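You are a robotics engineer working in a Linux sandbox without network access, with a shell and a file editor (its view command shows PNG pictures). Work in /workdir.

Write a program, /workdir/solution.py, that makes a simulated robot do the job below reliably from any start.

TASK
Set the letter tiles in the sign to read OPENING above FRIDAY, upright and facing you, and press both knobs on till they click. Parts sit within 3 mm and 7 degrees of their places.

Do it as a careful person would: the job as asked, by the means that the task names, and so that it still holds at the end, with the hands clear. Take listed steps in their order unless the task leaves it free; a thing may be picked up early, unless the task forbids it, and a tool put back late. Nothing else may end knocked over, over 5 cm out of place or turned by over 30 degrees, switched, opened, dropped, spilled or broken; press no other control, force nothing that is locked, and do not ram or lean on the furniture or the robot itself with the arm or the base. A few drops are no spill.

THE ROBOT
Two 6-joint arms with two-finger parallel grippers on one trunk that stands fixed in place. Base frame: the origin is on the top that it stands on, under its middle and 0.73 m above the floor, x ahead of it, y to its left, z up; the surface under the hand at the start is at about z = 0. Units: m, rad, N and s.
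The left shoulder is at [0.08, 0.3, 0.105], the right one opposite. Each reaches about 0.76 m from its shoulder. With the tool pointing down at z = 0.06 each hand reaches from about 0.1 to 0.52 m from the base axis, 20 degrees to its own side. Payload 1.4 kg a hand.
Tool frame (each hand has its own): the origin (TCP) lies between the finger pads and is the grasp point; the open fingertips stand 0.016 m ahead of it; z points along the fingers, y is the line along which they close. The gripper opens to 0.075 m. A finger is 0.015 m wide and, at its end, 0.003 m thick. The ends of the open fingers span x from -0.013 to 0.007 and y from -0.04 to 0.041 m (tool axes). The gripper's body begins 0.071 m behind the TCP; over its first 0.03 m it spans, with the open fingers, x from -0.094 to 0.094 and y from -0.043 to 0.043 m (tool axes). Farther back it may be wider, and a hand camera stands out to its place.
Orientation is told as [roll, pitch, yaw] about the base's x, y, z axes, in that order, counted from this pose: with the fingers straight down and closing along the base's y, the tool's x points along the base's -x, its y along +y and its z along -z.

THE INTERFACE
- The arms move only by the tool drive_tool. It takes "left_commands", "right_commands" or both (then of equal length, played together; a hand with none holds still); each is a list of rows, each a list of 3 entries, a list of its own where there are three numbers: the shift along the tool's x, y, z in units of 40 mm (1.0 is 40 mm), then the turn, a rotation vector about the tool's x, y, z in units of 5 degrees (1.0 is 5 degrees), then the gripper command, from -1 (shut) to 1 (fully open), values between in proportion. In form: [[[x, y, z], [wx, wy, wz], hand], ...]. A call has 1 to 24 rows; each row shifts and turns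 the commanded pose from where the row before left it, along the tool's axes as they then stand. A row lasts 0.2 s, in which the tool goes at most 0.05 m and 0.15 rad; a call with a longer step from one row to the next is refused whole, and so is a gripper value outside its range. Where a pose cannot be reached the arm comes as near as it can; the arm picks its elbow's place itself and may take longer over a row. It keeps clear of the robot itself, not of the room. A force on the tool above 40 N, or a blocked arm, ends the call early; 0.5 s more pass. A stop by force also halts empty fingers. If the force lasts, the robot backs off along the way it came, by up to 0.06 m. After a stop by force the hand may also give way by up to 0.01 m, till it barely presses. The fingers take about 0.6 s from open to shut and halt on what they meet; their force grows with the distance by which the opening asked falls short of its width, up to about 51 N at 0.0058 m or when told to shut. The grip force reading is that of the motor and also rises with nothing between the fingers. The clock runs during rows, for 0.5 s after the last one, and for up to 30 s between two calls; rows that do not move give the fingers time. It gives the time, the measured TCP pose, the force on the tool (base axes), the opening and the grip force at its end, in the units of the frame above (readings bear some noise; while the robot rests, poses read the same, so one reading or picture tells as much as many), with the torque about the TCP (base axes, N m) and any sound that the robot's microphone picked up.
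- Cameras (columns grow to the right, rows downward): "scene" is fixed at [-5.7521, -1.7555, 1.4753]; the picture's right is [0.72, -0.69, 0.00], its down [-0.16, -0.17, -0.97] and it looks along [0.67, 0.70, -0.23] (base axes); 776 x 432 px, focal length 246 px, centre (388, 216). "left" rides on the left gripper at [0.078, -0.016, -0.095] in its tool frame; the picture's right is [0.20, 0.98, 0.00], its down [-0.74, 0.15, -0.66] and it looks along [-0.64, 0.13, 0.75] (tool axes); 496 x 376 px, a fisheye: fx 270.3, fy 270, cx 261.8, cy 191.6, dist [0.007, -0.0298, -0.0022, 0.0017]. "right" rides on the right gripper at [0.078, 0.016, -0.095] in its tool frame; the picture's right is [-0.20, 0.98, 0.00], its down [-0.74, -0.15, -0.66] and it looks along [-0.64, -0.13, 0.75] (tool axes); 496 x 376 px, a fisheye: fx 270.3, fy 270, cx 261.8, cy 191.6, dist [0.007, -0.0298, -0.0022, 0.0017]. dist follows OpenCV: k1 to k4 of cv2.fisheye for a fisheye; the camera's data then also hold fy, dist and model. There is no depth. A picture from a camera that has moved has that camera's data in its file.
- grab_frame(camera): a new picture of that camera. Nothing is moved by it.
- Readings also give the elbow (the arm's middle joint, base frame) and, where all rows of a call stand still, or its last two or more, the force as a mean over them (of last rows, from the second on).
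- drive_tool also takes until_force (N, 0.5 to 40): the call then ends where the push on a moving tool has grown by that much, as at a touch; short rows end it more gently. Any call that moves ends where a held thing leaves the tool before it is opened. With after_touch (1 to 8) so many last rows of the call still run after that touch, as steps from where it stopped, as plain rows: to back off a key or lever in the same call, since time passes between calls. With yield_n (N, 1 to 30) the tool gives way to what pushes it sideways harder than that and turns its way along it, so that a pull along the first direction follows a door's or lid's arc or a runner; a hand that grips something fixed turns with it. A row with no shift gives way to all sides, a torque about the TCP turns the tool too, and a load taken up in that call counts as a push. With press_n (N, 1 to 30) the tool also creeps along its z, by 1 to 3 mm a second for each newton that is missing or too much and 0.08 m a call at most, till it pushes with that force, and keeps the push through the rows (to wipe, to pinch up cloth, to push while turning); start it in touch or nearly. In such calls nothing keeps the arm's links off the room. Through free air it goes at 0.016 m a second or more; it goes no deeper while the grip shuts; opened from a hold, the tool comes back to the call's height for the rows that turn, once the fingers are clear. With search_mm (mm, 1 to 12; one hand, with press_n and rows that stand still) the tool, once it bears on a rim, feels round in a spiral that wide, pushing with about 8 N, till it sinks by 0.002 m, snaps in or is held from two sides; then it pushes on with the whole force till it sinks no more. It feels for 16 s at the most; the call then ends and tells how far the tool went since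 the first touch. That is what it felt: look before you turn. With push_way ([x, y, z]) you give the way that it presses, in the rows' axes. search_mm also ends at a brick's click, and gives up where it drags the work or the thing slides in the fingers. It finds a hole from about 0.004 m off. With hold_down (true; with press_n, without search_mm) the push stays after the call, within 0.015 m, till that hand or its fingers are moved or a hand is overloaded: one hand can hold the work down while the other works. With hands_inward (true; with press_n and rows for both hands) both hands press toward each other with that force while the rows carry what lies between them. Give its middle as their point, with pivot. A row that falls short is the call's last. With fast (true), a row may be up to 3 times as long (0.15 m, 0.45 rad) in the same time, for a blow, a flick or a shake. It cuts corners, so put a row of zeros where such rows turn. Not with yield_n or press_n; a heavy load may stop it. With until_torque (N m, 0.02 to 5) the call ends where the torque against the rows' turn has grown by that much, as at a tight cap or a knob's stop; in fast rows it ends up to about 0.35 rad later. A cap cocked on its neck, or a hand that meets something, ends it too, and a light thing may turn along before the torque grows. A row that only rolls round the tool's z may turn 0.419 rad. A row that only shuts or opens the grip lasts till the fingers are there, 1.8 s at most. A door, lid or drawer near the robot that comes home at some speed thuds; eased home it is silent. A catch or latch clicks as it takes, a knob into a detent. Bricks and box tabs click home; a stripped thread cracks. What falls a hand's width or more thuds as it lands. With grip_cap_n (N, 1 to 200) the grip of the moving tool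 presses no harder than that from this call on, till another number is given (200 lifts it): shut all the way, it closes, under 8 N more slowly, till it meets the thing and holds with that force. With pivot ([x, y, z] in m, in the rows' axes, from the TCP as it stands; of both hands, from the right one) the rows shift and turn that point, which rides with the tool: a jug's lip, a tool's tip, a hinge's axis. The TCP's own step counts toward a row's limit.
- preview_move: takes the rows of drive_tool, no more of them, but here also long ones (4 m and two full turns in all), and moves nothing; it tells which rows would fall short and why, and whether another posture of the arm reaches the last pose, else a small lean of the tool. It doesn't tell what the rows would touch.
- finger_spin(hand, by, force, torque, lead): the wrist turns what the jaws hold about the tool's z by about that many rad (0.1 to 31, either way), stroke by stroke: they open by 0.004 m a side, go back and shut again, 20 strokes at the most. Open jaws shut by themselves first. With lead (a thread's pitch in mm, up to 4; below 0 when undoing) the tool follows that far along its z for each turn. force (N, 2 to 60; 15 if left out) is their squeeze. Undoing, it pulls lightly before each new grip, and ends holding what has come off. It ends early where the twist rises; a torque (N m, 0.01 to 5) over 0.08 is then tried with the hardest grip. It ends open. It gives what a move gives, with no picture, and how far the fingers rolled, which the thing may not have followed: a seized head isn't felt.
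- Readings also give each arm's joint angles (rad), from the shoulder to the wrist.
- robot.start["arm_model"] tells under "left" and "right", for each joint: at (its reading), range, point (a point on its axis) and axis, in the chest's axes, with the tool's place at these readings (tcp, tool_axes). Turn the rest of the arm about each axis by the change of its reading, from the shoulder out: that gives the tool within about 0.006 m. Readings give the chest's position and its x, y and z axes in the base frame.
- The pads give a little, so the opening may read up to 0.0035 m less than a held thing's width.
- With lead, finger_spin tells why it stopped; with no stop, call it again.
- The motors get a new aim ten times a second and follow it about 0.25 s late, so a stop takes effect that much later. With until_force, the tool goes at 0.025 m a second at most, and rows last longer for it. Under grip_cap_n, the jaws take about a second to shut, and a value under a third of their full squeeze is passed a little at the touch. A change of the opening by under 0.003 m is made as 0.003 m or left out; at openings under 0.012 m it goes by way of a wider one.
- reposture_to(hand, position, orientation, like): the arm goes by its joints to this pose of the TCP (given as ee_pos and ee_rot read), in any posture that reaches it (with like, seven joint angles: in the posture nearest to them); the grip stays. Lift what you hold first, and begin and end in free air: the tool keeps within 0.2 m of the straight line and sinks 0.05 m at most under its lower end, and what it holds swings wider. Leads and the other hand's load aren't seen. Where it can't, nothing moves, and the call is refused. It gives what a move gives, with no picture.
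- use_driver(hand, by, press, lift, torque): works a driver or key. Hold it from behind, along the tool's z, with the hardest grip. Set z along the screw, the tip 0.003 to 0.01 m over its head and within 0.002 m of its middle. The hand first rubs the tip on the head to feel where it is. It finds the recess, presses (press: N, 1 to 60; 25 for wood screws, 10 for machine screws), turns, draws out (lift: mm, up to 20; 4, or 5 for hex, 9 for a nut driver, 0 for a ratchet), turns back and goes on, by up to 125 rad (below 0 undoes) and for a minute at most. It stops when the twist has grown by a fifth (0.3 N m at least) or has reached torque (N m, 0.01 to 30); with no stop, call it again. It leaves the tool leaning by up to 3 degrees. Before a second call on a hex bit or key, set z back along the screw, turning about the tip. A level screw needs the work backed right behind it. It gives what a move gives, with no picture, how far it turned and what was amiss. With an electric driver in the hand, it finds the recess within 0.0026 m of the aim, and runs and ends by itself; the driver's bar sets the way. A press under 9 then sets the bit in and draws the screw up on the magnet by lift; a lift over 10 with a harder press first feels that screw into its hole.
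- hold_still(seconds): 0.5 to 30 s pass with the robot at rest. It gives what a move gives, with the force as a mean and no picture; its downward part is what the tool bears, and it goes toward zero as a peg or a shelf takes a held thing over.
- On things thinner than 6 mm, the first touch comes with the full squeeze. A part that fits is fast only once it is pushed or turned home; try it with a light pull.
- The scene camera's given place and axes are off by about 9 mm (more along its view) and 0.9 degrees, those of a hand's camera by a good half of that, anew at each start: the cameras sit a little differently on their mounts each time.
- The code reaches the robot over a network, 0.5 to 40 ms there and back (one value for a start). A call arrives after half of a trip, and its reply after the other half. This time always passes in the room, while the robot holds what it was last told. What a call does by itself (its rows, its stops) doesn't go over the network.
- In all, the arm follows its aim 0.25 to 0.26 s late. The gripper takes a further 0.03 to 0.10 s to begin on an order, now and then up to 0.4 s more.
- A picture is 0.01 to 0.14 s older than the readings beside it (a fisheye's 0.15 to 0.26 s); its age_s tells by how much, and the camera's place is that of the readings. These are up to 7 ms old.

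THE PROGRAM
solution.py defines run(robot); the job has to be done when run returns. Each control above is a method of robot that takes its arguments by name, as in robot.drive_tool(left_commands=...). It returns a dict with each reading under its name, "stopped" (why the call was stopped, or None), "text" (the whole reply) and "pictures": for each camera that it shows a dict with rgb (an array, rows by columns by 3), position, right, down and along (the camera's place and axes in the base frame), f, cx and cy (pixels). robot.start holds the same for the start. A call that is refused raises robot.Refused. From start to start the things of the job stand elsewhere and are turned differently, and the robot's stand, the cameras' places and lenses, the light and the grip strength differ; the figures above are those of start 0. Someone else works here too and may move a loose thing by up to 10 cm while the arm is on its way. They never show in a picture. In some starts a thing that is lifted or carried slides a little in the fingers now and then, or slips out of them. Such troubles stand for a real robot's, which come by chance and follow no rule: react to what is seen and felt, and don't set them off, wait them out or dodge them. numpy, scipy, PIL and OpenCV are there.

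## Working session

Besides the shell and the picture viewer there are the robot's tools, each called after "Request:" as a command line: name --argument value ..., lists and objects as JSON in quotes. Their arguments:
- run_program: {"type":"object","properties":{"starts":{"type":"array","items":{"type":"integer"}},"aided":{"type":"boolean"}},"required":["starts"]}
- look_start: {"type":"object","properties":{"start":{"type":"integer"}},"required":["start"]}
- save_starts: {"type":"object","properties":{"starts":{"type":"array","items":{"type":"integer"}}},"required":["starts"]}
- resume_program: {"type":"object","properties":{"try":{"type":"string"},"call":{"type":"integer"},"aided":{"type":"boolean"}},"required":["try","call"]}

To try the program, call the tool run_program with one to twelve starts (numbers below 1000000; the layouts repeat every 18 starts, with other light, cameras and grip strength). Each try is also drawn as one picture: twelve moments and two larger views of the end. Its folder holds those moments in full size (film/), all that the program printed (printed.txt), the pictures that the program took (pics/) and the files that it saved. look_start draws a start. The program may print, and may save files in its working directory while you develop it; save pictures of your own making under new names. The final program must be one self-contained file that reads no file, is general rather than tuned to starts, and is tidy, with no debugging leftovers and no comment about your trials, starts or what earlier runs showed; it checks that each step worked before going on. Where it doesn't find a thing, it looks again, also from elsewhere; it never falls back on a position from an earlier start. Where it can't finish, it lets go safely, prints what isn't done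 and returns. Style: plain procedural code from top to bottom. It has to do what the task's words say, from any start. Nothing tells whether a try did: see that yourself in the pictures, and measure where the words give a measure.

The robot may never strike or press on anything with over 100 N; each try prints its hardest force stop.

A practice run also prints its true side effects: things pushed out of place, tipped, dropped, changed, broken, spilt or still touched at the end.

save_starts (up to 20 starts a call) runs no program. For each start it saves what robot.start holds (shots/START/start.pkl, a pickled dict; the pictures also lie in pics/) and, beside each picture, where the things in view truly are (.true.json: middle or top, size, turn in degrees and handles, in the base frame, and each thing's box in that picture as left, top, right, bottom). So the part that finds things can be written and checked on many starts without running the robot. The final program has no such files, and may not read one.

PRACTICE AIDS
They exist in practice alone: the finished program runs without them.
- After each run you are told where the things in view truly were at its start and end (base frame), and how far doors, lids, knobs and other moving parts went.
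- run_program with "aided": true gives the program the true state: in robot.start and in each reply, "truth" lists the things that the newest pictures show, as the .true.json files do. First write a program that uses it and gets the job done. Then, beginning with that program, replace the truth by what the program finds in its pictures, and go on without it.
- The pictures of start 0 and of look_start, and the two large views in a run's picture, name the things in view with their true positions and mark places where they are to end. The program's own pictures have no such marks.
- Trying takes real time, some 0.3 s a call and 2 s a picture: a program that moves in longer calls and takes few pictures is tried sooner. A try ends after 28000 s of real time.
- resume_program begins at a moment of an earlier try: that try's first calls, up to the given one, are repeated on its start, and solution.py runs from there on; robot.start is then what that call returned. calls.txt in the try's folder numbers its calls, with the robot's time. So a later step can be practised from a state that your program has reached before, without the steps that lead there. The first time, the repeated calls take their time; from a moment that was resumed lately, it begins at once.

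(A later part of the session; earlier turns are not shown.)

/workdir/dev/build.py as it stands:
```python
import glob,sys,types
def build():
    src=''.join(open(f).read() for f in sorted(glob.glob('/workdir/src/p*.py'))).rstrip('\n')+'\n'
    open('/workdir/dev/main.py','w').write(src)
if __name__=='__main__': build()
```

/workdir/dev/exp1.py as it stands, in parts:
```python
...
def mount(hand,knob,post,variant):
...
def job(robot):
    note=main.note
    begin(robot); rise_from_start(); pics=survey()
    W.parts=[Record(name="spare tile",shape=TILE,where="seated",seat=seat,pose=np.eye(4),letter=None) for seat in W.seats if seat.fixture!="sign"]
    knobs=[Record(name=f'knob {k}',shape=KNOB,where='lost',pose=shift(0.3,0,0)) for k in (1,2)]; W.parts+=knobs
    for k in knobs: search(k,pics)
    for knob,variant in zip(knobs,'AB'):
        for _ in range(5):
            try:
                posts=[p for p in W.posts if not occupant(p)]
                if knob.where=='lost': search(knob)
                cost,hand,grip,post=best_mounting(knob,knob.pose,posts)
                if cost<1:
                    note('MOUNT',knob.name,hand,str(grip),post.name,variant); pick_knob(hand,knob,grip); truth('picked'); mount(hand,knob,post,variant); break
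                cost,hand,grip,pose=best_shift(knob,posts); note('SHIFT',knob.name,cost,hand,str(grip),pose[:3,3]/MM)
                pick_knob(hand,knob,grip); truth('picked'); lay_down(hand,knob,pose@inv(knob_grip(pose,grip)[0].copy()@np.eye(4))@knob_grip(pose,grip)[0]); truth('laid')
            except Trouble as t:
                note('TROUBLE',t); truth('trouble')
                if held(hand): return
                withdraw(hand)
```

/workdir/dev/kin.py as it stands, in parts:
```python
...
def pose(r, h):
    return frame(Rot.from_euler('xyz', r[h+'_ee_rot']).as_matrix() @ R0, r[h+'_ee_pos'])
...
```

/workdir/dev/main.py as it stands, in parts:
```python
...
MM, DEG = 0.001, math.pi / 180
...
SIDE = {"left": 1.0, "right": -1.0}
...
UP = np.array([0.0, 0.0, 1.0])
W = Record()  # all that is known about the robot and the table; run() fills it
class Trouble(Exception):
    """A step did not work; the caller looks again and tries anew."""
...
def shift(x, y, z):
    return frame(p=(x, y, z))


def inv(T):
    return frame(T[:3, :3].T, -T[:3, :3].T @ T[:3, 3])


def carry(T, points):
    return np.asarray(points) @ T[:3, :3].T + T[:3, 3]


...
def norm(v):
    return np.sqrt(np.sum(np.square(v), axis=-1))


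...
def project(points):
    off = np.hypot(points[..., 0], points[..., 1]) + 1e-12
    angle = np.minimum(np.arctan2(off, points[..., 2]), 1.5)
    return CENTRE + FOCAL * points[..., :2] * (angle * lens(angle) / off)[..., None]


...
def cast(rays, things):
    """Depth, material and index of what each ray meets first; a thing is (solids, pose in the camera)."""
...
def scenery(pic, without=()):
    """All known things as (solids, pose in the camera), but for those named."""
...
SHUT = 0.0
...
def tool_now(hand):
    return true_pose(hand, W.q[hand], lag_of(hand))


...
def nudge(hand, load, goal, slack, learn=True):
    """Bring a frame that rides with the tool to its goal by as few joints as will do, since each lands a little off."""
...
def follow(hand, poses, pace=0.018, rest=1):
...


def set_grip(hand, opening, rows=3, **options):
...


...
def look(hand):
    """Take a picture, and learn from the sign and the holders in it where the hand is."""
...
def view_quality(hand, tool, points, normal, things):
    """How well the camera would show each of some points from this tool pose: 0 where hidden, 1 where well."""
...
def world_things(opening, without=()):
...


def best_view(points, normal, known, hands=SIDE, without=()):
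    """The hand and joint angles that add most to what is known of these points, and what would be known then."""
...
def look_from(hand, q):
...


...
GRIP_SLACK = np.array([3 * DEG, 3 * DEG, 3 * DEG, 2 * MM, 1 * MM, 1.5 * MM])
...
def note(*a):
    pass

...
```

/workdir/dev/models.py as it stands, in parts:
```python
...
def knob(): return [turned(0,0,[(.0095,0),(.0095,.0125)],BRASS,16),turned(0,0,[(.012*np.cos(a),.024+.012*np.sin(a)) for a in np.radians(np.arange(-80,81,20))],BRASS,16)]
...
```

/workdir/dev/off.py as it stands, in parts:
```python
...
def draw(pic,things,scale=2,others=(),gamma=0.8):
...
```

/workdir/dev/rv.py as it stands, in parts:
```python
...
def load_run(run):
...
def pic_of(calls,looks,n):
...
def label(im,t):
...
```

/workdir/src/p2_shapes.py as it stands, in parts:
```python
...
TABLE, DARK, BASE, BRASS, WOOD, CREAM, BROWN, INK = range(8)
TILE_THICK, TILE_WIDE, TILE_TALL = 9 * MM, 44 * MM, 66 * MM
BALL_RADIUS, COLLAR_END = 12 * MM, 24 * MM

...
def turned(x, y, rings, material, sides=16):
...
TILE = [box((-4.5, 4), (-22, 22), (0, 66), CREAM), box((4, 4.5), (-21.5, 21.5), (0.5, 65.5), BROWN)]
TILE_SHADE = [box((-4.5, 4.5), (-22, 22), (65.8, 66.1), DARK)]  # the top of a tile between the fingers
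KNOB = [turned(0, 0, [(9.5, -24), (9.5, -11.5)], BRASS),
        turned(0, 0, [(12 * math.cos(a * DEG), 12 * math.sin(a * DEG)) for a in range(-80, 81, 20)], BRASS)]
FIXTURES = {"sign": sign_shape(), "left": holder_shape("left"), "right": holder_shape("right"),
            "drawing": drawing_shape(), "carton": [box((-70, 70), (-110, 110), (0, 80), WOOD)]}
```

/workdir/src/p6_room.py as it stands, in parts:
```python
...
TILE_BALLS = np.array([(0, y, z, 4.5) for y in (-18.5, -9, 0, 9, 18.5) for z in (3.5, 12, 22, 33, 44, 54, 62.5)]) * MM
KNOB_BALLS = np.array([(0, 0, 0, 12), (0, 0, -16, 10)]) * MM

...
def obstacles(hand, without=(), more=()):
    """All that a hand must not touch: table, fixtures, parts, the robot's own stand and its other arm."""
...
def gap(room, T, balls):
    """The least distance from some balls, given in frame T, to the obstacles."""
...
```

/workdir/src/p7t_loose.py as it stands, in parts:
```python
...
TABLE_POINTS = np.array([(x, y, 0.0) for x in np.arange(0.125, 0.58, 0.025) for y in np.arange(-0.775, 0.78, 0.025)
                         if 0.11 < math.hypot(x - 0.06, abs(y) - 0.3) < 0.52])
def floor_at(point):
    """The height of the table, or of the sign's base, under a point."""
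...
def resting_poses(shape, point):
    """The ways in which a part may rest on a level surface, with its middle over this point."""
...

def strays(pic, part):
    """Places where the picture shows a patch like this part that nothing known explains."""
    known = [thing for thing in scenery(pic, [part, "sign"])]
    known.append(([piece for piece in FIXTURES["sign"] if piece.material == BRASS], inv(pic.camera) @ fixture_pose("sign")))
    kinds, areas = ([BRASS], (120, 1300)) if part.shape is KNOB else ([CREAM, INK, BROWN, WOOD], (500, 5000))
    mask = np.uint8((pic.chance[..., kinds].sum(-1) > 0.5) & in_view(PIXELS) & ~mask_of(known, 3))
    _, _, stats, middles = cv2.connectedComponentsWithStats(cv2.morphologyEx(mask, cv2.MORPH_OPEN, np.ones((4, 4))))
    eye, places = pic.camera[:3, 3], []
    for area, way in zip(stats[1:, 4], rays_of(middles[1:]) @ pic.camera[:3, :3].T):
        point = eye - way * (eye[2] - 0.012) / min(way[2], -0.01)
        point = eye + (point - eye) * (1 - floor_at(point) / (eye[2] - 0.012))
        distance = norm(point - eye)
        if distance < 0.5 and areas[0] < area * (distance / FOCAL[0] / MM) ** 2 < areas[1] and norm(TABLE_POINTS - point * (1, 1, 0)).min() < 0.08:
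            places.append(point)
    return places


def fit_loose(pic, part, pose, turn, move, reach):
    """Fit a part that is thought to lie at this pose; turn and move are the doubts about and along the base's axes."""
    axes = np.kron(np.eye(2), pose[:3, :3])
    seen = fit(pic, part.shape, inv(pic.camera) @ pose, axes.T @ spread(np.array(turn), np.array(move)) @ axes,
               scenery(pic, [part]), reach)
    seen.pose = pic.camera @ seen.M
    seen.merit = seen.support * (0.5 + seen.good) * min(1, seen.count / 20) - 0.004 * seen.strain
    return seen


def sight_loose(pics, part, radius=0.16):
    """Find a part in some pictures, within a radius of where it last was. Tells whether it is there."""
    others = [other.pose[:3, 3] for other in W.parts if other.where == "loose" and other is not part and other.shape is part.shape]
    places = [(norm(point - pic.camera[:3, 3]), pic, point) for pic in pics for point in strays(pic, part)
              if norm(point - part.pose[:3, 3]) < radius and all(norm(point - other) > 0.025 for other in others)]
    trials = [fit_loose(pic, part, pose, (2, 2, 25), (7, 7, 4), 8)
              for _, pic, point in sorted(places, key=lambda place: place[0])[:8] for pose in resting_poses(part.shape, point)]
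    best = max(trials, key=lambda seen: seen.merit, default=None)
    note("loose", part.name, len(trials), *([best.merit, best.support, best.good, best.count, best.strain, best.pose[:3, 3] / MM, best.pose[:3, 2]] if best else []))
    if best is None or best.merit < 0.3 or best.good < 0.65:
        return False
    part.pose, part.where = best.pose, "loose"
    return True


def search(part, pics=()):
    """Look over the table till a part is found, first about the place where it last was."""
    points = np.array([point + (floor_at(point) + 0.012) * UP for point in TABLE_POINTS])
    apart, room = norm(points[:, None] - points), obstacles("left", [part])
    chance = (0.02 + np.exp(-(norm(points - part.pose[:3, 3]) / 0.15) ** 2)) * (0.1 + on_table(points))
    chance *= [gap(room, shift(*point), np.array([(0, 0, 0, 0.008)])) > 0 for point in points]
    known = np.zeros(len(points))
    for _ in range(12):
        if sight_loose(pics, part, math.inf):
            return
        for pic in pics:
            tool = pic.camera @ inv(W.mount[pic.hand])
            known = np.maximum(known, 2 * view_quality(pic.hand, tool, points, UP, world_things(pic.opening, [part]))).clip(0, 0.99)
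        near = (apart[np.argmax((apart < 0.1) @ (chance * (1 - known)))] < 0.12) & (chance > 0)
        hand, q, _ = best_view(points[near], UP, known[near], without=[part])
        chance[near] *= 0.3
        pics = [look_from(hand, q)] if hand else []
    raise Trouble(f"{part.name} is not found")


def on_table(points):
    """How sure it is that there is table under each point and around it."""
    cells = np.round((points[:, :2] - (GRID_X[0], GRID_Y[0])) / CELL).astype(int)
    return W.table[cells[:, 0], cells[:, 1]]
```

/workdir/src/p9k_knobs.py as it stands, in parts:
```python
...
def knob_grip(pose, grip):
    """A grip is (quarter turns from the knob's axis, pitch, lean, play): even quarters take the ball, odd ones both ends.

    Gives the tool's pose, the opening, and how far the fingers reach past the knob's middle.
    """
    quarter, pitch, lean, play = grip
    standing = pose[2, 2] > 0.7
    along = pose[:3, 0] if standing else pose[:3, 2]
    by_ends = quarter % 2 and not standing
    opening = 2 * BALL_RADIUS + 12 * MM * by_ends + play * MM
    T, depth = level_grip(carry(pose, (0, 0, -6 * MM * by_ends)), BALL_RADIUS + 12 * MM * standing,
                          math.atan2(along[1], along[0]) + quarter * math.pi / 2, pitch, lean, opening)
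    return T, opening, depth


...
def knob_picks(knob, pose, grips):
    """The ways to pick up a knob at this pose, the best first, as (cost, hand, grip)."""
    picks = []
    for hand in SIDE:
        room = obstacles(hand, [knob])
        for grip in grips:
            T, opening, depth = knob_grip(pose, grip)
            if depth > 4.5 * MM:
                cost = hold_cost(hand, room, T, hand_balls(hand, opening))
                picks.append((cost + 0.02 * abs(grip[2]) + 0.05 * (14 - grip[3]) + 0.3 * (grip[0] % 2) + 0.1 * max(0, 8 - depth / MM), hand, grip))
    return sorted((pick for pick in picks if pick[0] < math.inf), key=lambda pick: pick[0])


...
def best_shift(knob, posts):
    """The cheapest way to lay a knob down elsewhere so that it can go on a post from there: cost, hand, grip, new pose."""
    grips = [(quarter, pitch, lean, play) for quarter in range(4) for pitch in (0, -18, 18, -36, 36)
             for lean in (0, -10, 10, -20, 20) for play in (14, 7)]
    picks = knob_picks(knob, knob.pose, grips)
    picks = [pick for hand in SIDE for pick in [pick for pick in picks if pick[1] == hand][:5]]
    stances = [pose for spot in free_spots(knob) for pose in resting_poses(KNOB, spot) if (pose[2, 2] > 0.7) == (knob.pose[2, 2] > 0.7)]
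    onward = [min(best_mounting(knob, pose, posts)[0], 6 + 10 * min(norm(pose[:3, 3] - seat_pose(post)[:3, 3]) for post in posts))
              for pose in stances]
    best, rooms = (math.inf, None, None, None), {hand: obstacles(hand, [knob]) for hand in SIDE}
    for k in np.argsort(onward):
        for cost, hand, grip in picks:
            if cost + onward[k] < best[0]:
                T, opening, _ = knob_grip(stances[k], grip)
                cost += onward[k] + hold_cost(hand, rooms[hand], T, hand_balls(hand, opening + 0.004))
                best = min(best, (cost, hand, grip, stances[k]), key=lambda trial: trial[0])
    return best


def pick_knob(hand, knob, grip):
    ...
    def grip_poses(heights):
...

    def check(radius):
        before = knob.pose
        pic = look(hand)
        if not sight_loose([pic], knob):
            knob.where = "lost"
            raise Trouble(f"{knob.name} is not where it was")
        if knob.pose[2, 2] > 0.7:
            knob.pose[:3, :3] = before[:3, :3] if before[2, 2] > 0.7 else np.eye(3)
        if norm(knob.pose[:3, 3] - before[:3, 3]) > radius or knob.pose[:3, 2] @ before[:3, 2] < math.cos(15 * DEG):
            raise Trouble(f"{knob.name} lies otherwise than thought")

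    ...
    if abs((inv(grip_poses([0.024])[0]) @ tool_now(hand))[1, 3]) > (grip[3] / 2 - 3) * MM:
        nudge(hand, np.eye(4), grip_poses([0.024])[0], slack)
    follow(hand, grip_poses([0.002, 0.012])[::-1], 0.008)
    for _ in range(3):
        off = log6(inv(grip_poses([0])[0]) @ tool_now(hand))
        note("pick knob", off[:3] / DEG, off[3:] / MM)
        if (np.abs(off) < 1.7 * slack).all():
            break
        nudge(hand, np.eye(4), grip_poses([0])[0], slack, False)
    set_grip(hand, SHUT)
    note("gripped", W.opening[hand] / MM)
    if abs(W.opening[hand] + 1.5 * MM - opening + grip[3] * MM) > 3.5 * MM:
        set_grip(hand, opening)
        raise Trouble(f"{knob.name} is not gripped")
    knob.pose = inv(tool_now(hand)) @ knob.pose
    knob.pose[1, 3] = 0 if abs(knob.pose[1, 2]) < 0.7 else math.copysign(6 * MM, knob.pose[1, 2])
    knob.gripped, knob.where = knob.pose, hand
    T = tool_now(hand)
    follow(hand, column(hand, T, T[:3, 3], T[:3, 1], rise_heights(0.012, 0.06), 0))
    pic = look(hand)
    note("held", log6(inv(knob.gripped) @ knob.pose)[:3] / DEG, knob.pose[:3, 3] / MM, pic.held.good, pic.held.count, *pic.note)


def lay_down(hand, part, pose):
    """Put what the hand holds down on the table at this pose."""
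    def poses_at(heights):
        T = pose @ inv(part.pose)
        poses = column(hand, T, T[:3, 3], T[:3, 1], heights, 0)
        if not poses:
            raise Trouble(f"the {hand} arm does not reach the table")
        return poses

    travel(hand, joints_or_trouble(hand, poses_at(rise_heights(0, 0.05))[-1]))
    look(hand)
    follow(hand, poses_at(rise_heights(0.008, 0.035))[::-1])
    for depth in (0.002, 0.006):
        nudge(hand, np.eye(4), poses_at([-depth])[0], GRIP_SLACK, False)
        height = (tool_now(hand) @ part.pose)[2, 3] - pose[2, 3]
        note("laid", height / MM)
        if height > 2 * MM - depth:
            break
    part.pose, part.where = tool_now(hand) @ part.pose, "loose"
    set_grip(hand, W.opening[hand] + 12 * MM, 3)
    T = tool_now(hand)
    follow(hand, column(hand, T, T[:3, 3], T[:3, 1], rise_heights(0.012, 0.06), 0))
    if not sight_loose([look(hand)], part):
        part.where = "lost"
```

View /tmp/v.png

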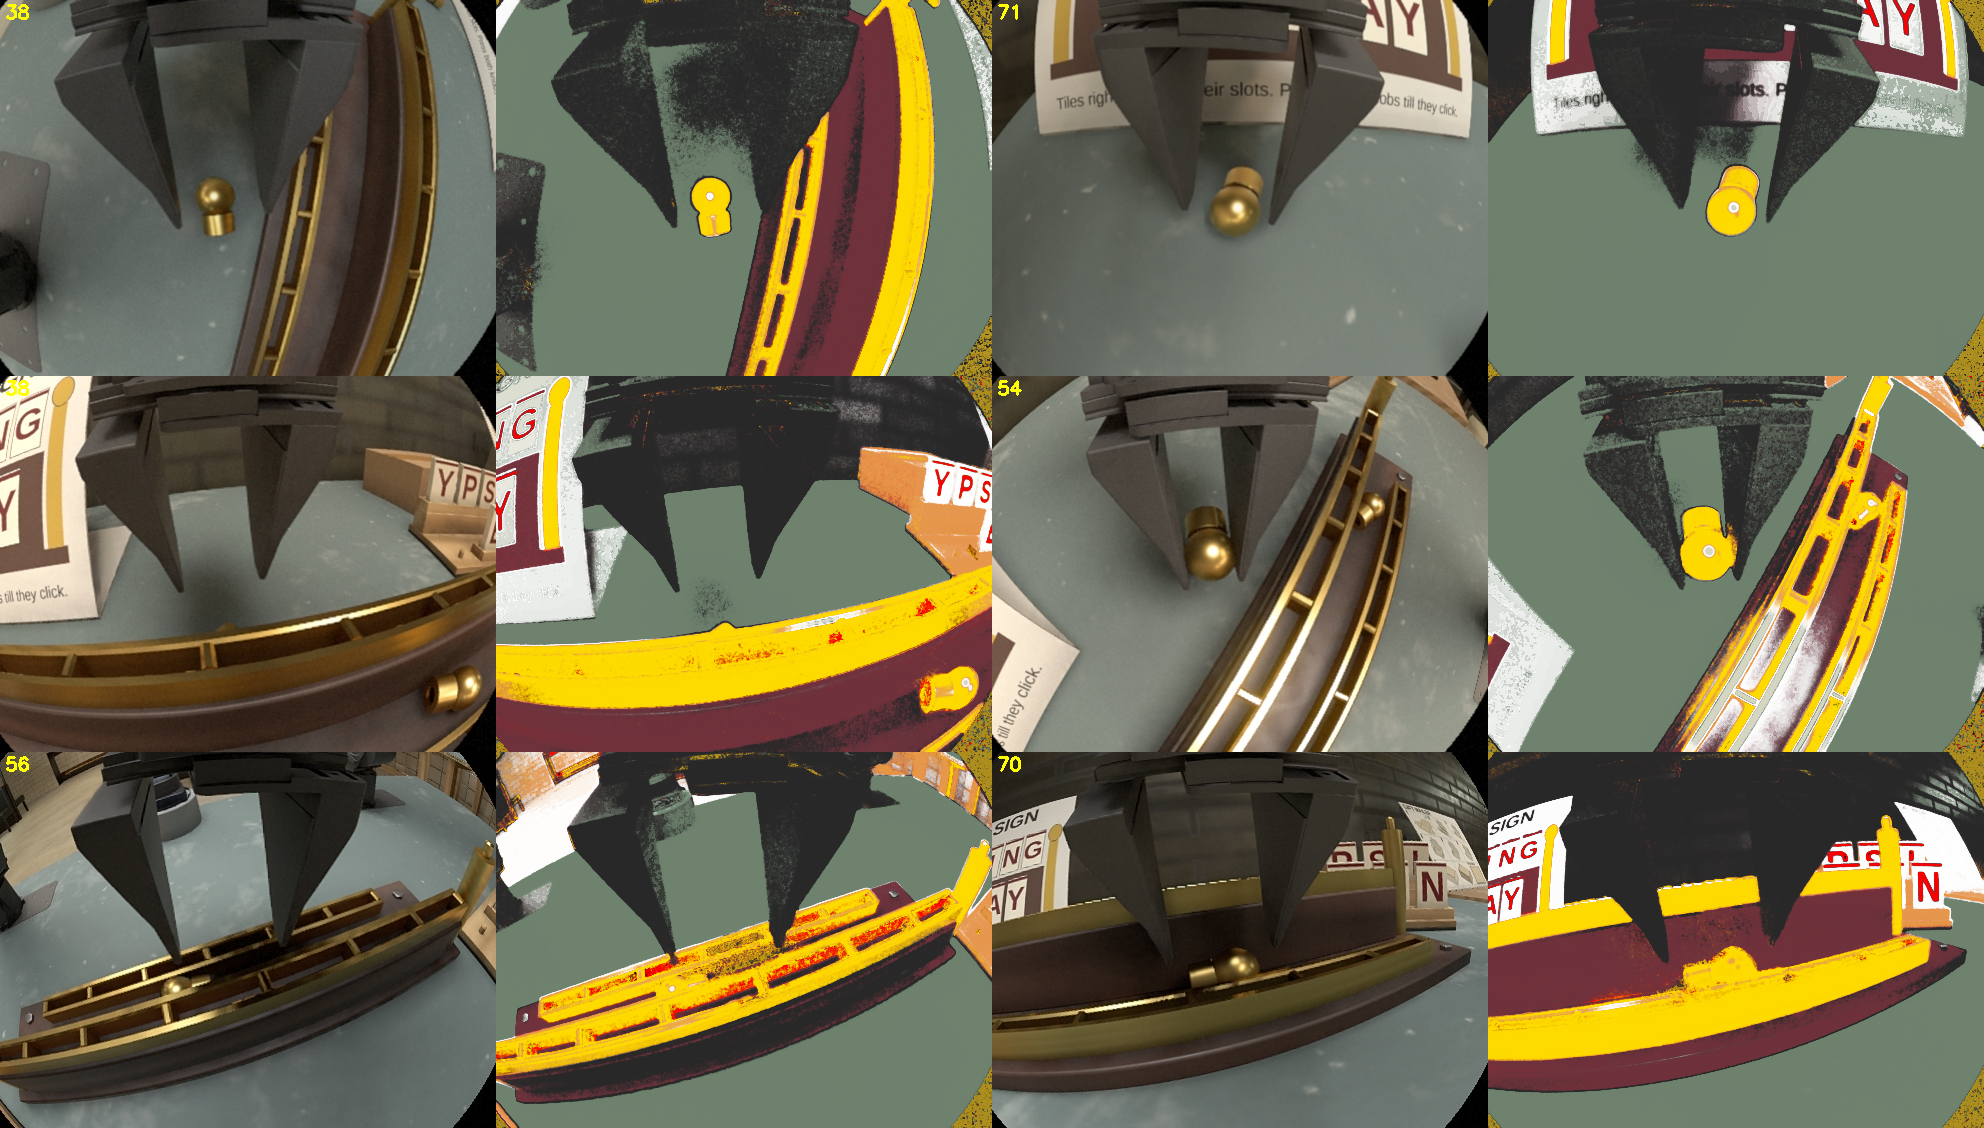

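```bash
cd /workdir; python3 - <<'E'
p='/workdir/src/p2_shapes.py'; s=open(p).read()
s=s.replace("BALL_RADIUS, COLLAR_END = 12 * MM, 24 * MM","BALL_RADIUS, COLLAR_END = 12.5 * MM, 24 * MM")
a=s.index("KNOB = ["); b=s.index("FIXTURES =")
s=s[:a]+"""KNOB = [turned(0, 0, [(10.1, -24), (10.1, -12.5)], BRASS),
        turned(0, 0, [(12.65 * math.cos(a * DEG), 12.65 * math.sin(a * DEG)) for a in range(-80, 81, 20)], BRASS)]
"""+s[b:]
open(p,'w').write(s)
p='/workdir/src/p7t_loose.py'; s=open(p).read()
s=s.replace('''    seen.merit = seen.support * (0.5 + seen.good) * min(1, seen.count / 20) - 0.004 * seen.strain
    return seen
''','''    seen.merit = overlap(pic, part, seen.M) - 0.004 * seen.strain
    return seen


def overlap(pic, part, M):
    """How well a part at pose M in the camera covers the patch of its colour in the picture, from 0 to 1."""
    pixels = project(carry(M, np.concatenate([piece.points for piece in part.shape])))
    margin = 0.35 * np.ptp(pixels, axis=0).max()
    (left, top), (right, bottom) = np.int32(np.clip([pixels.min(0) - margin, pixels.max(0) + margin], 0, SIZE))
    window = (slice(top, bottom, 1 + int(margin / 20)), slice(left, right, 1 + int(margin / 20)))
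    rays, chance = RAYS[window].reshape(-1, 3), pic.chance[window].reshape(-1, 8)
    depth, material, _ = cast(rays, scenery(pic, [part]))
    inside, telling = cast(rays, [(part.shape, M)])[0] < depth, ~np.isin(material, colours_of(part))
    alike = chance[:, colours_of(part)].sum(1)
    shown = np.maximum(alike, chance[:, [CREAM, WOOD]].sum(1))
    return shown[inside & telling].sum() / (np.sum(inside & telling) + alike[~inside & telling].sum() + 12)
''')
s=s.replace('''def strays(pic, part):''','''def colours_of(part):
    return [BRASS] if part.shape is KNOB else [CREAM, INK, BROWN, WOOD]


def strays(pic, part):''')
s=s.replace('''    kinds, areas = ([BRASS], (120, 1300)) if part.shape is KNOB else ([CREAM, INK, BROWN, WOOD], (500, 5000))
    mask = np.uint8((pic.chance[..., kinds]''','''    areas = (100, 1300) if part.shape is KNOB else (500, 5000)
    mask = np.uint8((pic.chance[..., colours_of(part)]''')
open(p,'w').write(s)
E
cd dev; cat > t26.py <<'E'
from rv import *
ims=[]
for run,n in eval(sys.argv[1]):
    calls,looks=load_run(run); pic=pic_of(calls,looks,n)
    W.parts=[p for p in W.parts if p.shape is TILE]; k=Record(name='k',shape=KNOB,where='lost',pose=np.eye(4)); W.parts.append(k)
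    pts=sorted(strays(pic,k),key=lambda p:norm(p-pic.camera[:3,3]))
    if not pts: print(run,n,'none'); continue
    tr=[fit_loose(pic,k,pose,(2,2,25),(7,7,4),8) for pose in resting_poses(KNOB,pts[0])]; b=max(tr,key=lambda v:v.merit)
    print(run,n,np.array([t.merit*100 for t in tr]).round(),b.pose[:3,3]*1000,np.degrees(np.arctan2(b.pose[1,2],b.pose[0,2])).round(),[t['yaw']-90 for t in looks[n]['truth'] if 'knob' in t['name']])
    im=draw(pic,[(KNOB,b.M)],4,scenery(pic,[k])); c=project(carry(b.M,(0,0,-0.006)))*4
    ims.append(label(cv2.getRectSubPix(im,(380,380),tuple(c)),n))
while len(ims)%4: ims.append(ims[0]*0)
cv2.imwrite('/tmp/v.png',np.vstack([np.hstack(ims[i:i+4]) for i in range(0,len(ims),4)]))
E
python3 t26.py "[('015_start54',n) for n in (38,42,62,71)]+[('015_start67',n) for n in (50,65,73,86,89,94,97,99)]+[('015_start70',n) for n in (60,66,70,85)]"
```

```text
015_start54 38 [46. 49. 87. 86. 48. 45. 73. 70. 64.] [ 206.359 -204.661   10.997] 109.0 [-192.0, -251.0]
015_start54 42 [44. 62. 85. 85. 49. 69. 70. 68. 46.] [ 206.4   -203.759   12.056] 109.0 [-192.0, -251.0]
015_start54 62 [68. 57. 61. 80. 85. 62. 56. 57. 80.] [441.447 135.969  14.054] 172.0 [-192.0, -251.0]
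015_start54 71 [48. 49. 55. 86. 87. 58. 50. 48. 75.] [440.606 138.341  16.678] 170.0 [-192.0, -251.0]
015_start67 50 [72. 46. 89. 89. 61. 51. 73. 76. 63.] [ 382.101 -169.019   12.362] 129.0 [-231.0, -111.0]
015_start67 65 [72. 73. 54. 61. 89. 62. 46. 72. 67.] [ 175.943 -696.65    12.15 ] 180.0 [-180.0, -111.0]
015_start67 73 [54. 70. 70. 50. 50. 77. 77. 50. 72.] [ 302.687 -299.968   23.888] -114.0 [-111.0]
015_start67 86 [52. 70. 72. 71. 50. 78. 82. 54. 72.] [ 304.937 -299.358   23.402] -99.0 [-98.0]
015_start67 89 [57. 67. 73. 72. 55. 82. 83. 78. 58.] [ 304.771 -298.82    25.431] -95.0 [-98.0]
015_start67 94 [57. 64. 76. 73. 56. 73. 78. 76. 60.] [ 305.664 -298.207   24.498] -100.0 [-98.0]
015_start67 97 [61. 52. 46. 49. 82. 86. 85. 65. 79.] [ 305.213 -299.129   25.914] -133.0 [-180.0, -98.0]
015_start67 99 [56. 64. 76. 75. 56. 82. 83. 76. 58.] [ 305.017 -298.24    25.36 ] -98.0 [-98.0]
015_start70 60 [58. 57. 73. 77. 56. 69. 80. 74. 60.] [295.913 -33.388  24.986] -96.0 [-230.0, -95.0]
015_start70 66 [66. 70. 80. 71. 64. 72. 86. 69. 63.] [296.783 -32.337  24.027] -95.0 [-230.0, -95.0]
015_start70 70 [58. 53. 67. 64. 61. 75. 76. 76. 28.] [303.384 -33.851  22.676] -78.0 [-230.0, -95.0]
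015_start70 85 [49. 47. 48. 47. 56. 56. 46. 45. 48.] [ 176.879 -585.246   11.417] -147.0 [-230.0, -148.0]
```

View /tmp/v.png

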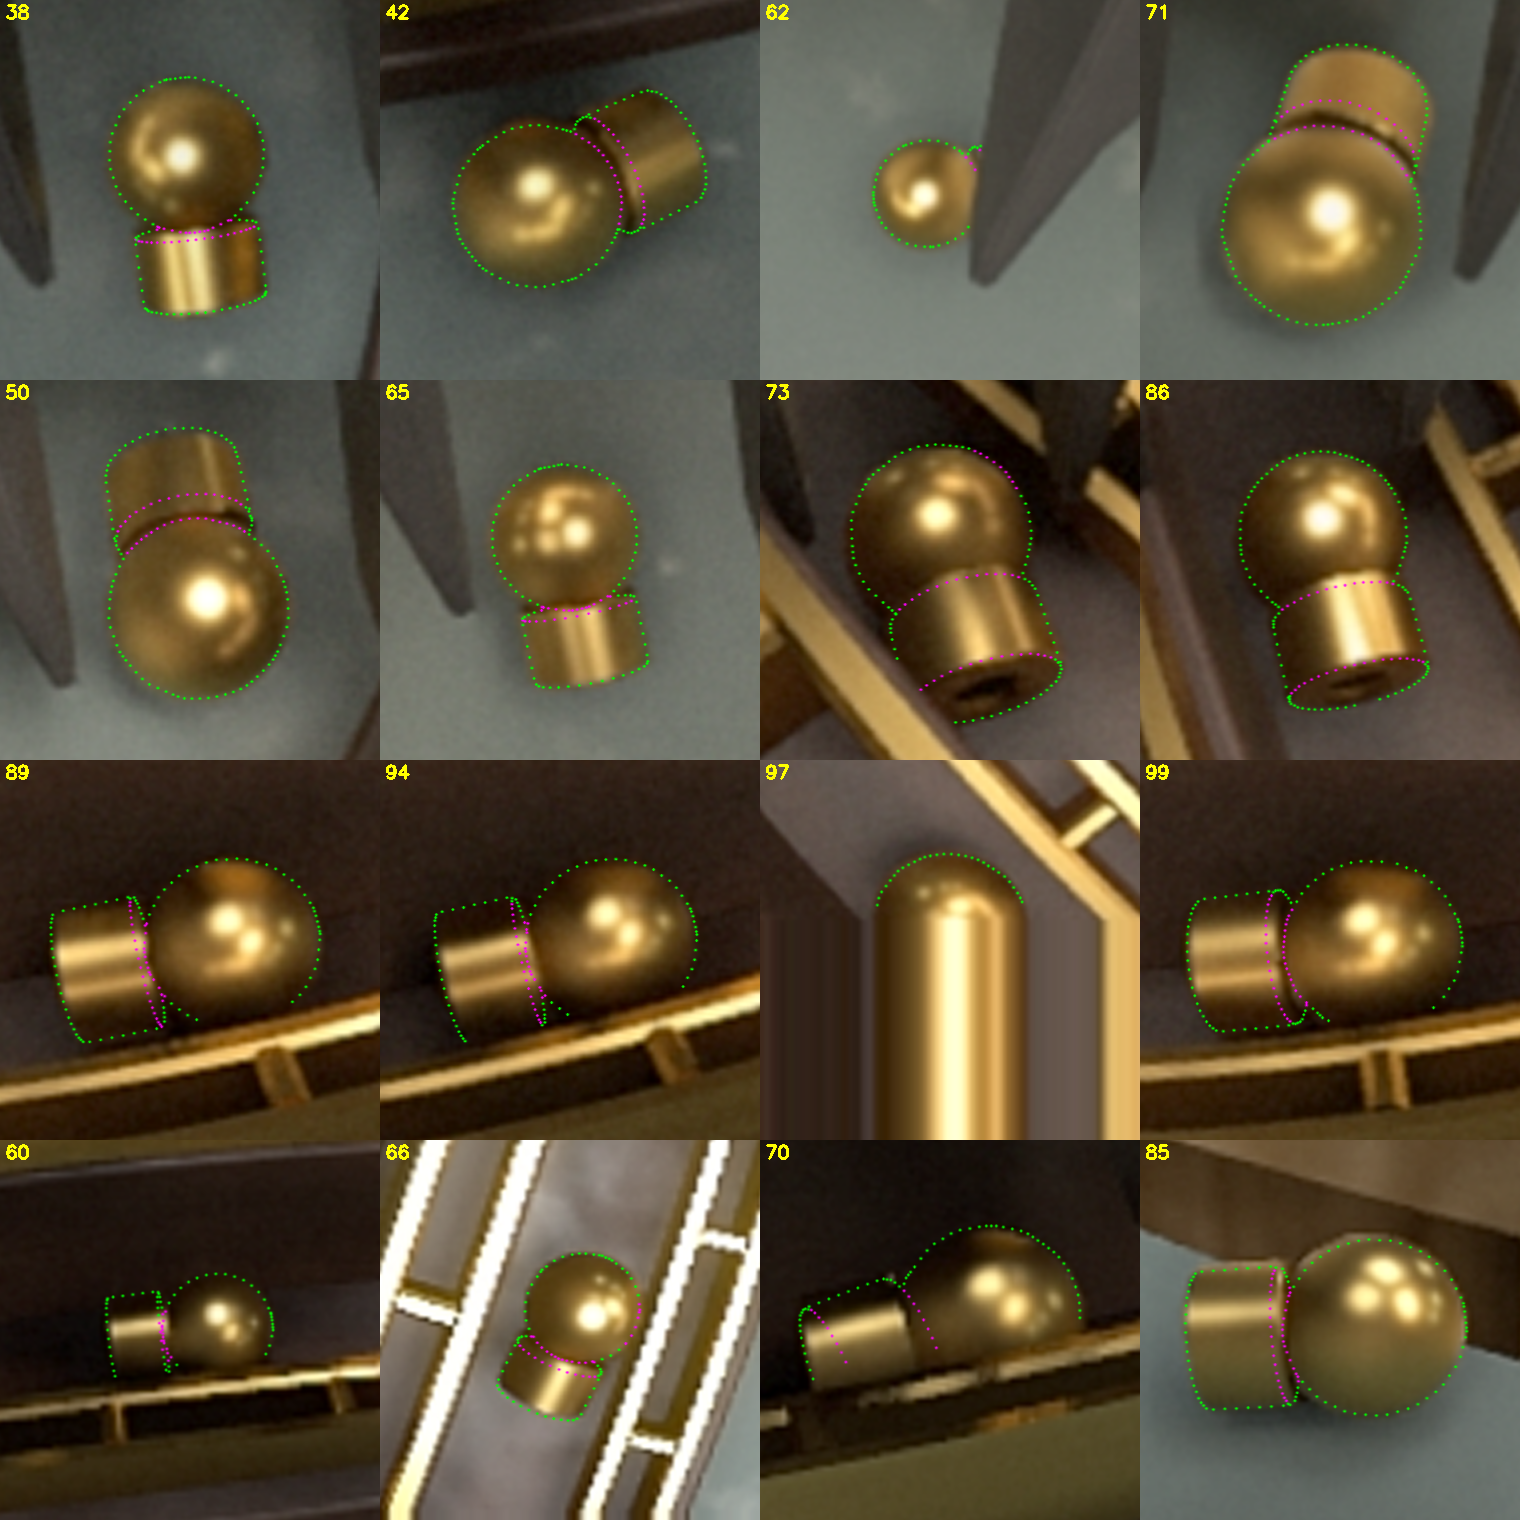

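```bash
cd /workdir; python3 - <<'E'
p='/workdir/src/p2_shapes.py'; s=open(p).read()
s=s.replace("[(10.1, -24), (10.1, -12.5)]","[(10.1, -24), (10.1, -12)]")
open(p,'w').write(s)
p='/workdir/src/p6_room.py'; s=open(p).read()
s=s.replace("[(0, 0, 0, 12), (0, 0, -16, 10)]","[(0, 0, 0, 12.5), (0, 0, -16, 10.5)]")
open(p,'w').write(s)
p='/workdir/src/p7t_loose.py'; s=open(p).read()
s=s.replace('''    return shown[inside & telling].sum() / (np.sum(inside & telling) + alike[~inside & telling].sum() + 12)
''','''    share = np.sum(inside & telling) * window[0].step ** 2 / cv2.contourArea(cv2.convexHull(np.float32(pixels)))
    return shown[inside & telling].sum() / (np.sum(inside & telling) + alike[~inside & telling].sum() + 12) * min(1, share + 0.3) ** 0.5
''')
s=s.replace("seen.merit = overlap(pic, part, seen.M) - 0.004 * seen.strain","seen.merit = overlap(pic, part, seen.M) - 0.004 * seen.strain - 0.05 * (pose[2, 2] > 0.7)")
s=s.replace("if best is None or best.merit < 0.3 or best.good < 0.65:","if best is None or best.merit < 0.5:")
a=s.index('def search'); b=s.index('def on_table')
s=s[:a]+'''def search(part, pics=()):
    """Look over the table till a part is found, first about the place where it last was."""
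    points = np.array([point + (floor_at(point) + 0.012) * UP for point in TABLE_POINTS])
    apart, room = norm(points[:, None] - points), obstacles("left", [part])
    chance = 0.02 + np.exp(-(norm(points - part.pose[:3, 3]) / 0.12) ** 2)
    chance *= [gap(room, shift(*point), np.array([(0, 0, 0, 0.008)])) > 0 for point in points]
    known, looks = np.zeros(len(points)), 0
    for _ in range(40):
        if sight_loose(pics, part, math.inf):
            return
        for pic in pics:
            tool = pic.camera @ inv(W.mount[pic.hand])
            known = np.maximum(known, 2.5 * view_quality(pic.hand, tool, points, UP, world_things(pic.opening, [part]))).clip(0, 0.99)
        near = (apart[np.argmax((apart < 0.1) @ (chance * (1 - known)))] < 0.12) & (chance > 0)
        hand, q, quality = best_view(points[near], UP, known[near] ** 2 * 0.9, without=[part])
        worth = hand and looks < 12 and (np.sum(quality - known[near] ** 2 * 0.9) > 0.5)
        chance[near] *= 0.3 if worth else 0.01
        pics = [look_from(hand, q)] if worth else []
        looks += len(pics)
    raise Trouble(f"{part.name} is not found")


'''+s[b:]
open(p,'w').write(s)

p='/workdir/src/p9k_knobs.py'; s=open(p).read()
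s=s.replace("by_ends = quarter % 2 and not standing","by_ends = round(quarter) % 2 and not standing")
s=s.replace("opening = 2 * BALL_RADIUS + 12 * MM * by_ends + play * MM","opening = 2 * BALL_RADIUS + 12.5 * MM * by_ends + play * MM")
s=s.replace('''                picks.append((cost + 0.02 * abs(grip[2]) + 0.05 * (14 - grip[3]) + 0.3 * (grip[0] % 2) + 0.1 * max(0, 8 - depth / MM), hand, grip))
''','''                if cost < math.inf:
                    cost += 0.02 * abs(grip[2]) + 0.05 * (14 - grip[3]) + 0.1 * max(0, 8 - depth / MM)
                    cost += 0.3 * (round(grip[0]) % 2) + abs(grip[0] - round(grip[0])) + knob.failed.count((hand, grip))
                    seen = [view_quality(hand, shift(0, 0, rise) @ T, carry(pose, KNOB_BALLS[:, :3]), UP, things) > 0 for rise in (0.024, 0.06)]
                    picks.append((cost + 2 - 1.5 * seen[0].mean() - 0.5 * seen[1].mean(), hand, grip))
''')
s=s.replace('''    picks = []
    for hand in SIDE:
        room = obstacles(hand, [knob])''','''    picks, things = [], world_things(0.04, [knob])
    for hand in SIDE:
        room = obstacles(hand, [knob])''')
s=s.replace("return sorted((pick for pick in picks if pick[0] < math.inf), key=lambda pick: pick[0])","return sorted(picks, key=lambda pick: pick[0])")
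s=s.replace("for quarter in range(4) for pitch in (0, -18, 18, -36, 36)","for quarter in (0, 0.8, 1, 1.2, 2, 2.8, 3, 3.2) for pitch in (0, -18, 18, -36, 36)")
s=s.replace('''    def check(radius):
        before = knob.pose
        pic = look(hand)
        if not sight_loose([pic], knob):
            knob.where = "lost"
            raise Trouble(f"{knob.name} is not where it was")
''','''    def check(radius):
        before = knob.pose
        if not sight_loose([look(hand)], knob):
            if view_quality(hand, tool_now(hand), carry(before, KNOB_BALLS[:, :3]), UP, world_things(opening, [knob])).min() == 0:
                return
            knob.where = "lost"
            raise Trouble(f"{knob.name} is not where it was")
''')
s=s.replace('''        nudge(hand, np.eye(4), grip_poses([0])[0], slack, False)
    set_grip(hand, SHUT)
    note("gripped", W.opening[hand] / MM)
    if abs(W.opening[hand] + 1.5 * MM - opening + grip[3] * MM) > 3.5 * MM:
        set_grip(hand, opening)
        raise''','''        nudge(hand, np.eye(4), grip_poses([0])[0], slack, False)
    if off[5] > -6 * MM:
        set_grip(hand, SHUT)
    note("gripped", W.opening[hand] / MM)
    if abs(W.opening[hand] + 1 * MM - opening + grip[3] * MM) > 3.5 * MM:
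        set_grip(hand, opening)
        knob.failed.append((hand, grip))
        raise''')
s=s.replace('''    for depth in (0.002, 0.006):
        nudge(hand, np.eye(4), poses_at([-depth])[0], GRIP_SLACK, False)
        height = (tool_now(hand) @ part.pose)[2, 3] - pose[2, 3]
        note("laid", height / MM)
        if height > 2 * MM - depth:
            break''','''    for depth in (0.003, 0.008):
        follow(hand, poses_at([-depth]), 0.004)
        height = (tool_now(hand) @ part.pose)[2, 3] - pose[2, 3]
        note("laid", height / MM, W.reply[hand + "_wrist_force"])
        if height > 4 * MM - depth:
            break''')
open(p,'w').write(s)
p='/workdir/dev/exp1.py'; s=open(p).read()
s=s.replace("pose=shift(0.3,0,0))","pose=shift(0,0,9),failed=[])")
s=s.replace("lay_down(hand,knob,pose@inv(knob_grip(pose,grip)[0].copy()@np.eye(4))@knob_grip(pose,grip)[0])","lay_down(hand,knob,pose)")
open(p,'w').write(s)
E
python3 dev/build.py
```

```text
(no output)
```

Request:
run_program --starts '[54,63,67,55]' --aided true

```text
start 54: the program ran to its end; ended at 184 s after 105 calls; force stops 0; side effects: none; picture: runs/016_start54/film.png
truly, at the start (base frame, m): letter d tile middle [0.288, 0.147, 0.073], turned -115.0 degrees; letter n tile middle [0.265, 0.099, 0.073], turned -115.0 degrees; letter a tile middle [0.241, 0.05, 0.073], turned -115.0 degrees; letter i tile middle [0.218, 0.001, 0.073], turned -115.0 degrees; letter r tile middle [0.224, 0.177, 0.045], turned -115.0 degrees; letter g tile middle [0.201, 0.129, 0.045], turned -115.0 degrees; letter o tile middle [0.178, 0.08, 0.045], turned -115.0 degrees; letter y tile middle [0.438, -0.493, 0.073], turned -117.0 degrees; letter p tile middle [0.413, -0.541, 0.073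], turned -117.0 degrees; letter i tile middle [0.364, -0.638, 0.073], turned -117.0 degrees; letter e tile middle [0.351, -0.509, 0.045], turned -117.0 degrees; letter f tile middle [0.326, -0.558, 0.045], turned -117.0 degrees; letter n tile middle [0.302, -0.606, 0.045], turned -117.0 degrees; sign knob middle [0.464, 0.139, 0.012], turned -102.0 degrees; sign knob middle [0.225, -0.204, 0.012], turned -161.0 degrees; tile holder middle [0.221, 0.089, 0.026], turned -115.0 degrees
truly, at the end (base frame, m): letter d tile middle [0.289, 0.151, 0.073], turned -115.0 degrees; letter n tile middle [0.266, 0.102, 0.073], turned -115.0 degrees; letter a tile middle [0.244, 0.053, 0.073], turned -115.0 degrees; letter i tile middle [0.222, 0.005, 0.073], turned -116.0 degrees; letter r tile middle [0.226, 0.181, 0.045], turned -115.0 degrees; letter g tile middle [0.203, 0.132, 0.045], turned -115.0 degrees; letter o tile middle [0.18, 0.083, 0.045], turned -115.0 degrees; letter y tile middle [0.438, -0.493, 0.073], turned -117.0 degrees; letter p tile middle [0.413, -0.541, 0.073], turned -117.0 degrees; letter i tile middle [0.364, -0.638, 0.073], turned -117.0 degrees; letter e tile middle [0.351, -0.509, 0.045], turned -117.0 degrees; letter f tile middle [0.326, -0.558, 0.045], turned -117.0 degrees; letter n tile middle [0.302, -0.606, 0.045], turned -117.0 degrees; sign knob middle [0.464, 0.139, 0.012], turned -102.0 degrees; sign knob middle [0.298, 0.233, 0.012], turned -135.0 degrees; sign drawing middle [0.642, 0.112, 0.133], turned -87.0 degrees
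calls 105 real 347 cpu 46

start 63: the program ran to its end; ended at 249 s after 149 calls; force stops 1, the hardest at 43 N; side effects: none; picture: runs/016_start63/film.png
truly, at the start (base frame, m): letter d tile middle [0.407, 0.202, 0.073], turned -108.0 degrees; letter n tile middle [0.39, 0.151, 0.073], turned -108.0 degrees; letter a tile middle [0.374, 0.099, 0.073], turned -108.0 degrees; letter i tile middle [0.357, 0.048, 0.073], turned -108.0 degrees; letter r tile middle [0.341, 0.224, 0.045], turned -108.0 degrees; letter g tile middle [0.324, 0.172, 0.045], turned -108.0 degrees; letter o tile middle [0.307, 0.121, 0.045], turned -108.0 degrees; letter y tile middle [0.394, -0.501, 0.073], turned -119.0 degrees; letter p tile middle [0.367, -0.548, 0.073], turned -119.0 degrees; letter i tile middle [0.315, -0.642, 0.073], turned -119.0 degrees; letter e tile middle [0.306, -0.514, 0.045], turned -119.0 degrees; letter f tile middle [0.28, -0.561, 0.045], turned -119.0 degrees; sign knob middle [0.377, -0.319, 0.012], turned 20.0 degrees; tile holder middle [0.349, 0.136, 0.026], turned -108.0 degrees; sign drawing middle [0.584, 0.084, 0.133], turned -89.0 degrees; tile holder middle [0.324, -0.554, 0.026], turned -119.0 degrees
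truly, at the end (base frame, m): letter d tile middle [0.407, 0.202, 0.073], turned -108.0 degrees; letter n tile middle [0.39, 0.151, 0.073], turned -108.0 degrees; letter a tile middle [0.374, 0.099, 0.073], turned -108.0 degrees; letter r tile middle [0.341, 0.224, 0.045], turned -108.0 degrees; letter g tile middle [0.324, 0.172, 0.045], turned -108.0 degrees; letter o tile middle [0.307, 0.121, 0.045], turned -108.0 degrees; letter y tile middle [0.394, -0.501, 0.073], turned -119.0 degrees; letter p tile middle [0.367, -0.548, 0.073], turned -119.0 degrees; letter i tile middle [0.315, -0.642, 0.073], turned -119.0 degrees; letter e tile middle [0.306, -0.514, 0.045], turned -119.0 degrees; letter f tile middle [0.28, -0.561, 0.045], turned -119.0 degrees; letter n tile middle [0.254, -0.608, 0.045], turned -119.0 degrees; sign knob middle [0.171, -0.473, 0.012], turned -45.0 degrees; tile holder middle [0.324, -0.554, 0.026], turned -119.0 degrees; letter s tile middle [0.341, -0.595, 0.073], turned -119.0 degrees; tile holder middle [0.349, 0.136, 0.026], turned -108.0 degrees
calls 149 real 444 cpu 47

start 67: the program ran to its end; ended at 225 s after 156 calls; force stops 0; side effects: none; picture: runs/016_start67/film.png
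truly, at the start (base frame, m): letter d tile middle [0.342, 0.227, 0.073], turned -108.0 degrees; letter n tile middle [0.325, 0.176, 0.073], turned -108.0 degrees; letter a tile middle [0.309, 0.125, 0.073], turned -108.0 degrees; letter i tile middle [0.292, 0.073, 0.073], turned -108.0 degrees; letter r tile middle [0.275, 0.249, 0.045], turned -108.0 degrees; letter g tile middle [0.259, 0.197, 0.045], turned -108.0 degrees; letter y tile middle [0.503, -0.467, 0.073], turned -100.0 degrees; letter p tile middle [0.494, -0.52, 0.073], turned -100.0 degrees; letter i tile middle [0.475, -0.627, 0.073], turned -100.0 degrees; letter e tile middle [0.425, -0.508, 0.045], turned -100.0 degrees; letter f tile middle [0.415, -0.561, 0.045], turned -100.0 degrees; letter n tile middle [0.406, -0.614, 0.045], turned -100.0 degrees; sign knob middle [0.311, -0.296, 0.024], turned -21.0 degrees; tile holder middle [0.284, 0.161, 0.026], turned -108.0 degrees; sign drawing middle [0.538, 0.124, 0.133], turned -90.0 degrees; tile holder middle [0.454, -0.541, 0.026], turned -100.0 degrees
truly, at the end (base frame, m): letter y tile middle [0.503, -0.467, 0.073], turned -100.0 degrees; letter p tile middle [0.494, -0.52, 0.073], turned -100.0 degrees; letter i tile middle [0.475, -0.627, 0.073], turned -100.0 degrees; letter e tile middle [0.425, -0.508, 0.045], turned -100.0 degrees; letter f tile middle [0.415, -0.561, 0.045], turned -100.0 degrees; letter n tile middle [0.406, -0.614, 0.045], turned -100.0 degrees; sign knob middle [0.34, -0.392, 0.123], turned 79.0 degrees; letter s tile middle [0.484, -0.573, 0.073], turned -100.0 degrees; tile holder middle [0.454, -0.541, 0.026], turned -100.0 degrees; letter carton middle [0.65, -0.6, 0.04], turned -84.0 degrees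; tile holder middle [0.284, 0.161, 0.026], turned -108.0 degrees
calls 156 real 420 cpu 35

start 55: the program ran to its end; ended at 159 s after 99 calls; force stops 0; side effects: none; picture: runs/016_start55/film.png
truly, at the start (base frame, m): letter n tile middle [0.434, 0.341, 0.073], turned -124.0 degrees; letter a tile middle [0.409, 0.294, 0.073], turned -124.0 degrees; letter i tile middle [0.379, 0.249, 0.073], turned -124.0 degrees; letter r tile middle [0.411, 0.422, 0.045], turned -124.0 degrees; letter g tile middle [0.381, 0.377, 0.045], turned -124.0 degrees; letter o tile middle [0.351, 0.333, 0.045], turned -124.0 degrees; letter y tile middle [0.509, -0.243, 0.073], turned -117.0 degrees; letter p tile middle [0.485, -0.291, 0.073], turned -117.0 degrees; letter i tile middle [0.437, -0.388, 0.073], turned -117.0 degrees; letter e tile middle [0.423, -0.26, 0.045], turned -117.0 degrees; letter f tile middle [0.398, -0.308, 0.045], turned -117.0 degrees; letter n tile middle [0.374, -0.357, 0.045], turned -117.0 degrees; sign knob middle [0.427, 0.009, 0.012], turned -77.0 degrees; sign knob middle [0.237, -0.364, 0.012], turned -68.0 degrees; letter s tile middle [0.461, -0.34, 0.073], turned -117.0 degrees; tile holder middle [0.395, 0.336, 0.026], turned -124.0 degrees
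truly, at the end (base frame, m): letter y tile middle [0.509, -0.243, 0.073], turned -117.0 degrees; letter p tile middle [0.485, -0.291, 0.073], turned -117.0 degrees; letter i tile middle [0.437, -0.388, 0.073], turned -117.0 degrees; letter e tile middle [0.423, -0.26, 0.045], turned -117.0 degrees; letter f tile middle [0.398, -0.308, 0.045], turned -117.0 degrees; letter n tile middle [0.374, -0.357, 0.045], turned -117.0 degrees; sign knob middle [0.34, -0.192, 0.124], turned -112.0 degrees; sign knob middle [0.146, -0.398, 0.012], turned -69.0 degrees; letter s tile middle [0.461, -0.34, 0.073], turned -117.0 degrees; tile holder middle [0.395, 0.336, 0.026], turned -124.0 degrees; tile holder middle [0.442, -0.3, 0.026], turned -117.0 degrees; sign drawing middle [0.63, 0.266, 0.133], turned -88.0 degrees; letter carton middle [0.65, -0.4, 0.04], turned -84.0 degrees
Traceback (most recent call last):
  File "/workdir/dev/harness.py", line 42, in install
    try: (job or main.run)(robot)
         ~~~~~~~~~~~~~~~~~^^^^^^^
  File "/workdir/dev/exp1.py", line 67, in job
    cost,hand,grip,pose=best_shift(knob,posts); note('SHIFT',knob.name,cost,hand,str(grip),pose[:3,3]/MM)
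                                                                                           ~~~~^^^^^^
TypeError: 'NoneType' object is not subscriptable

calls 99 real 304 cpu 31
```

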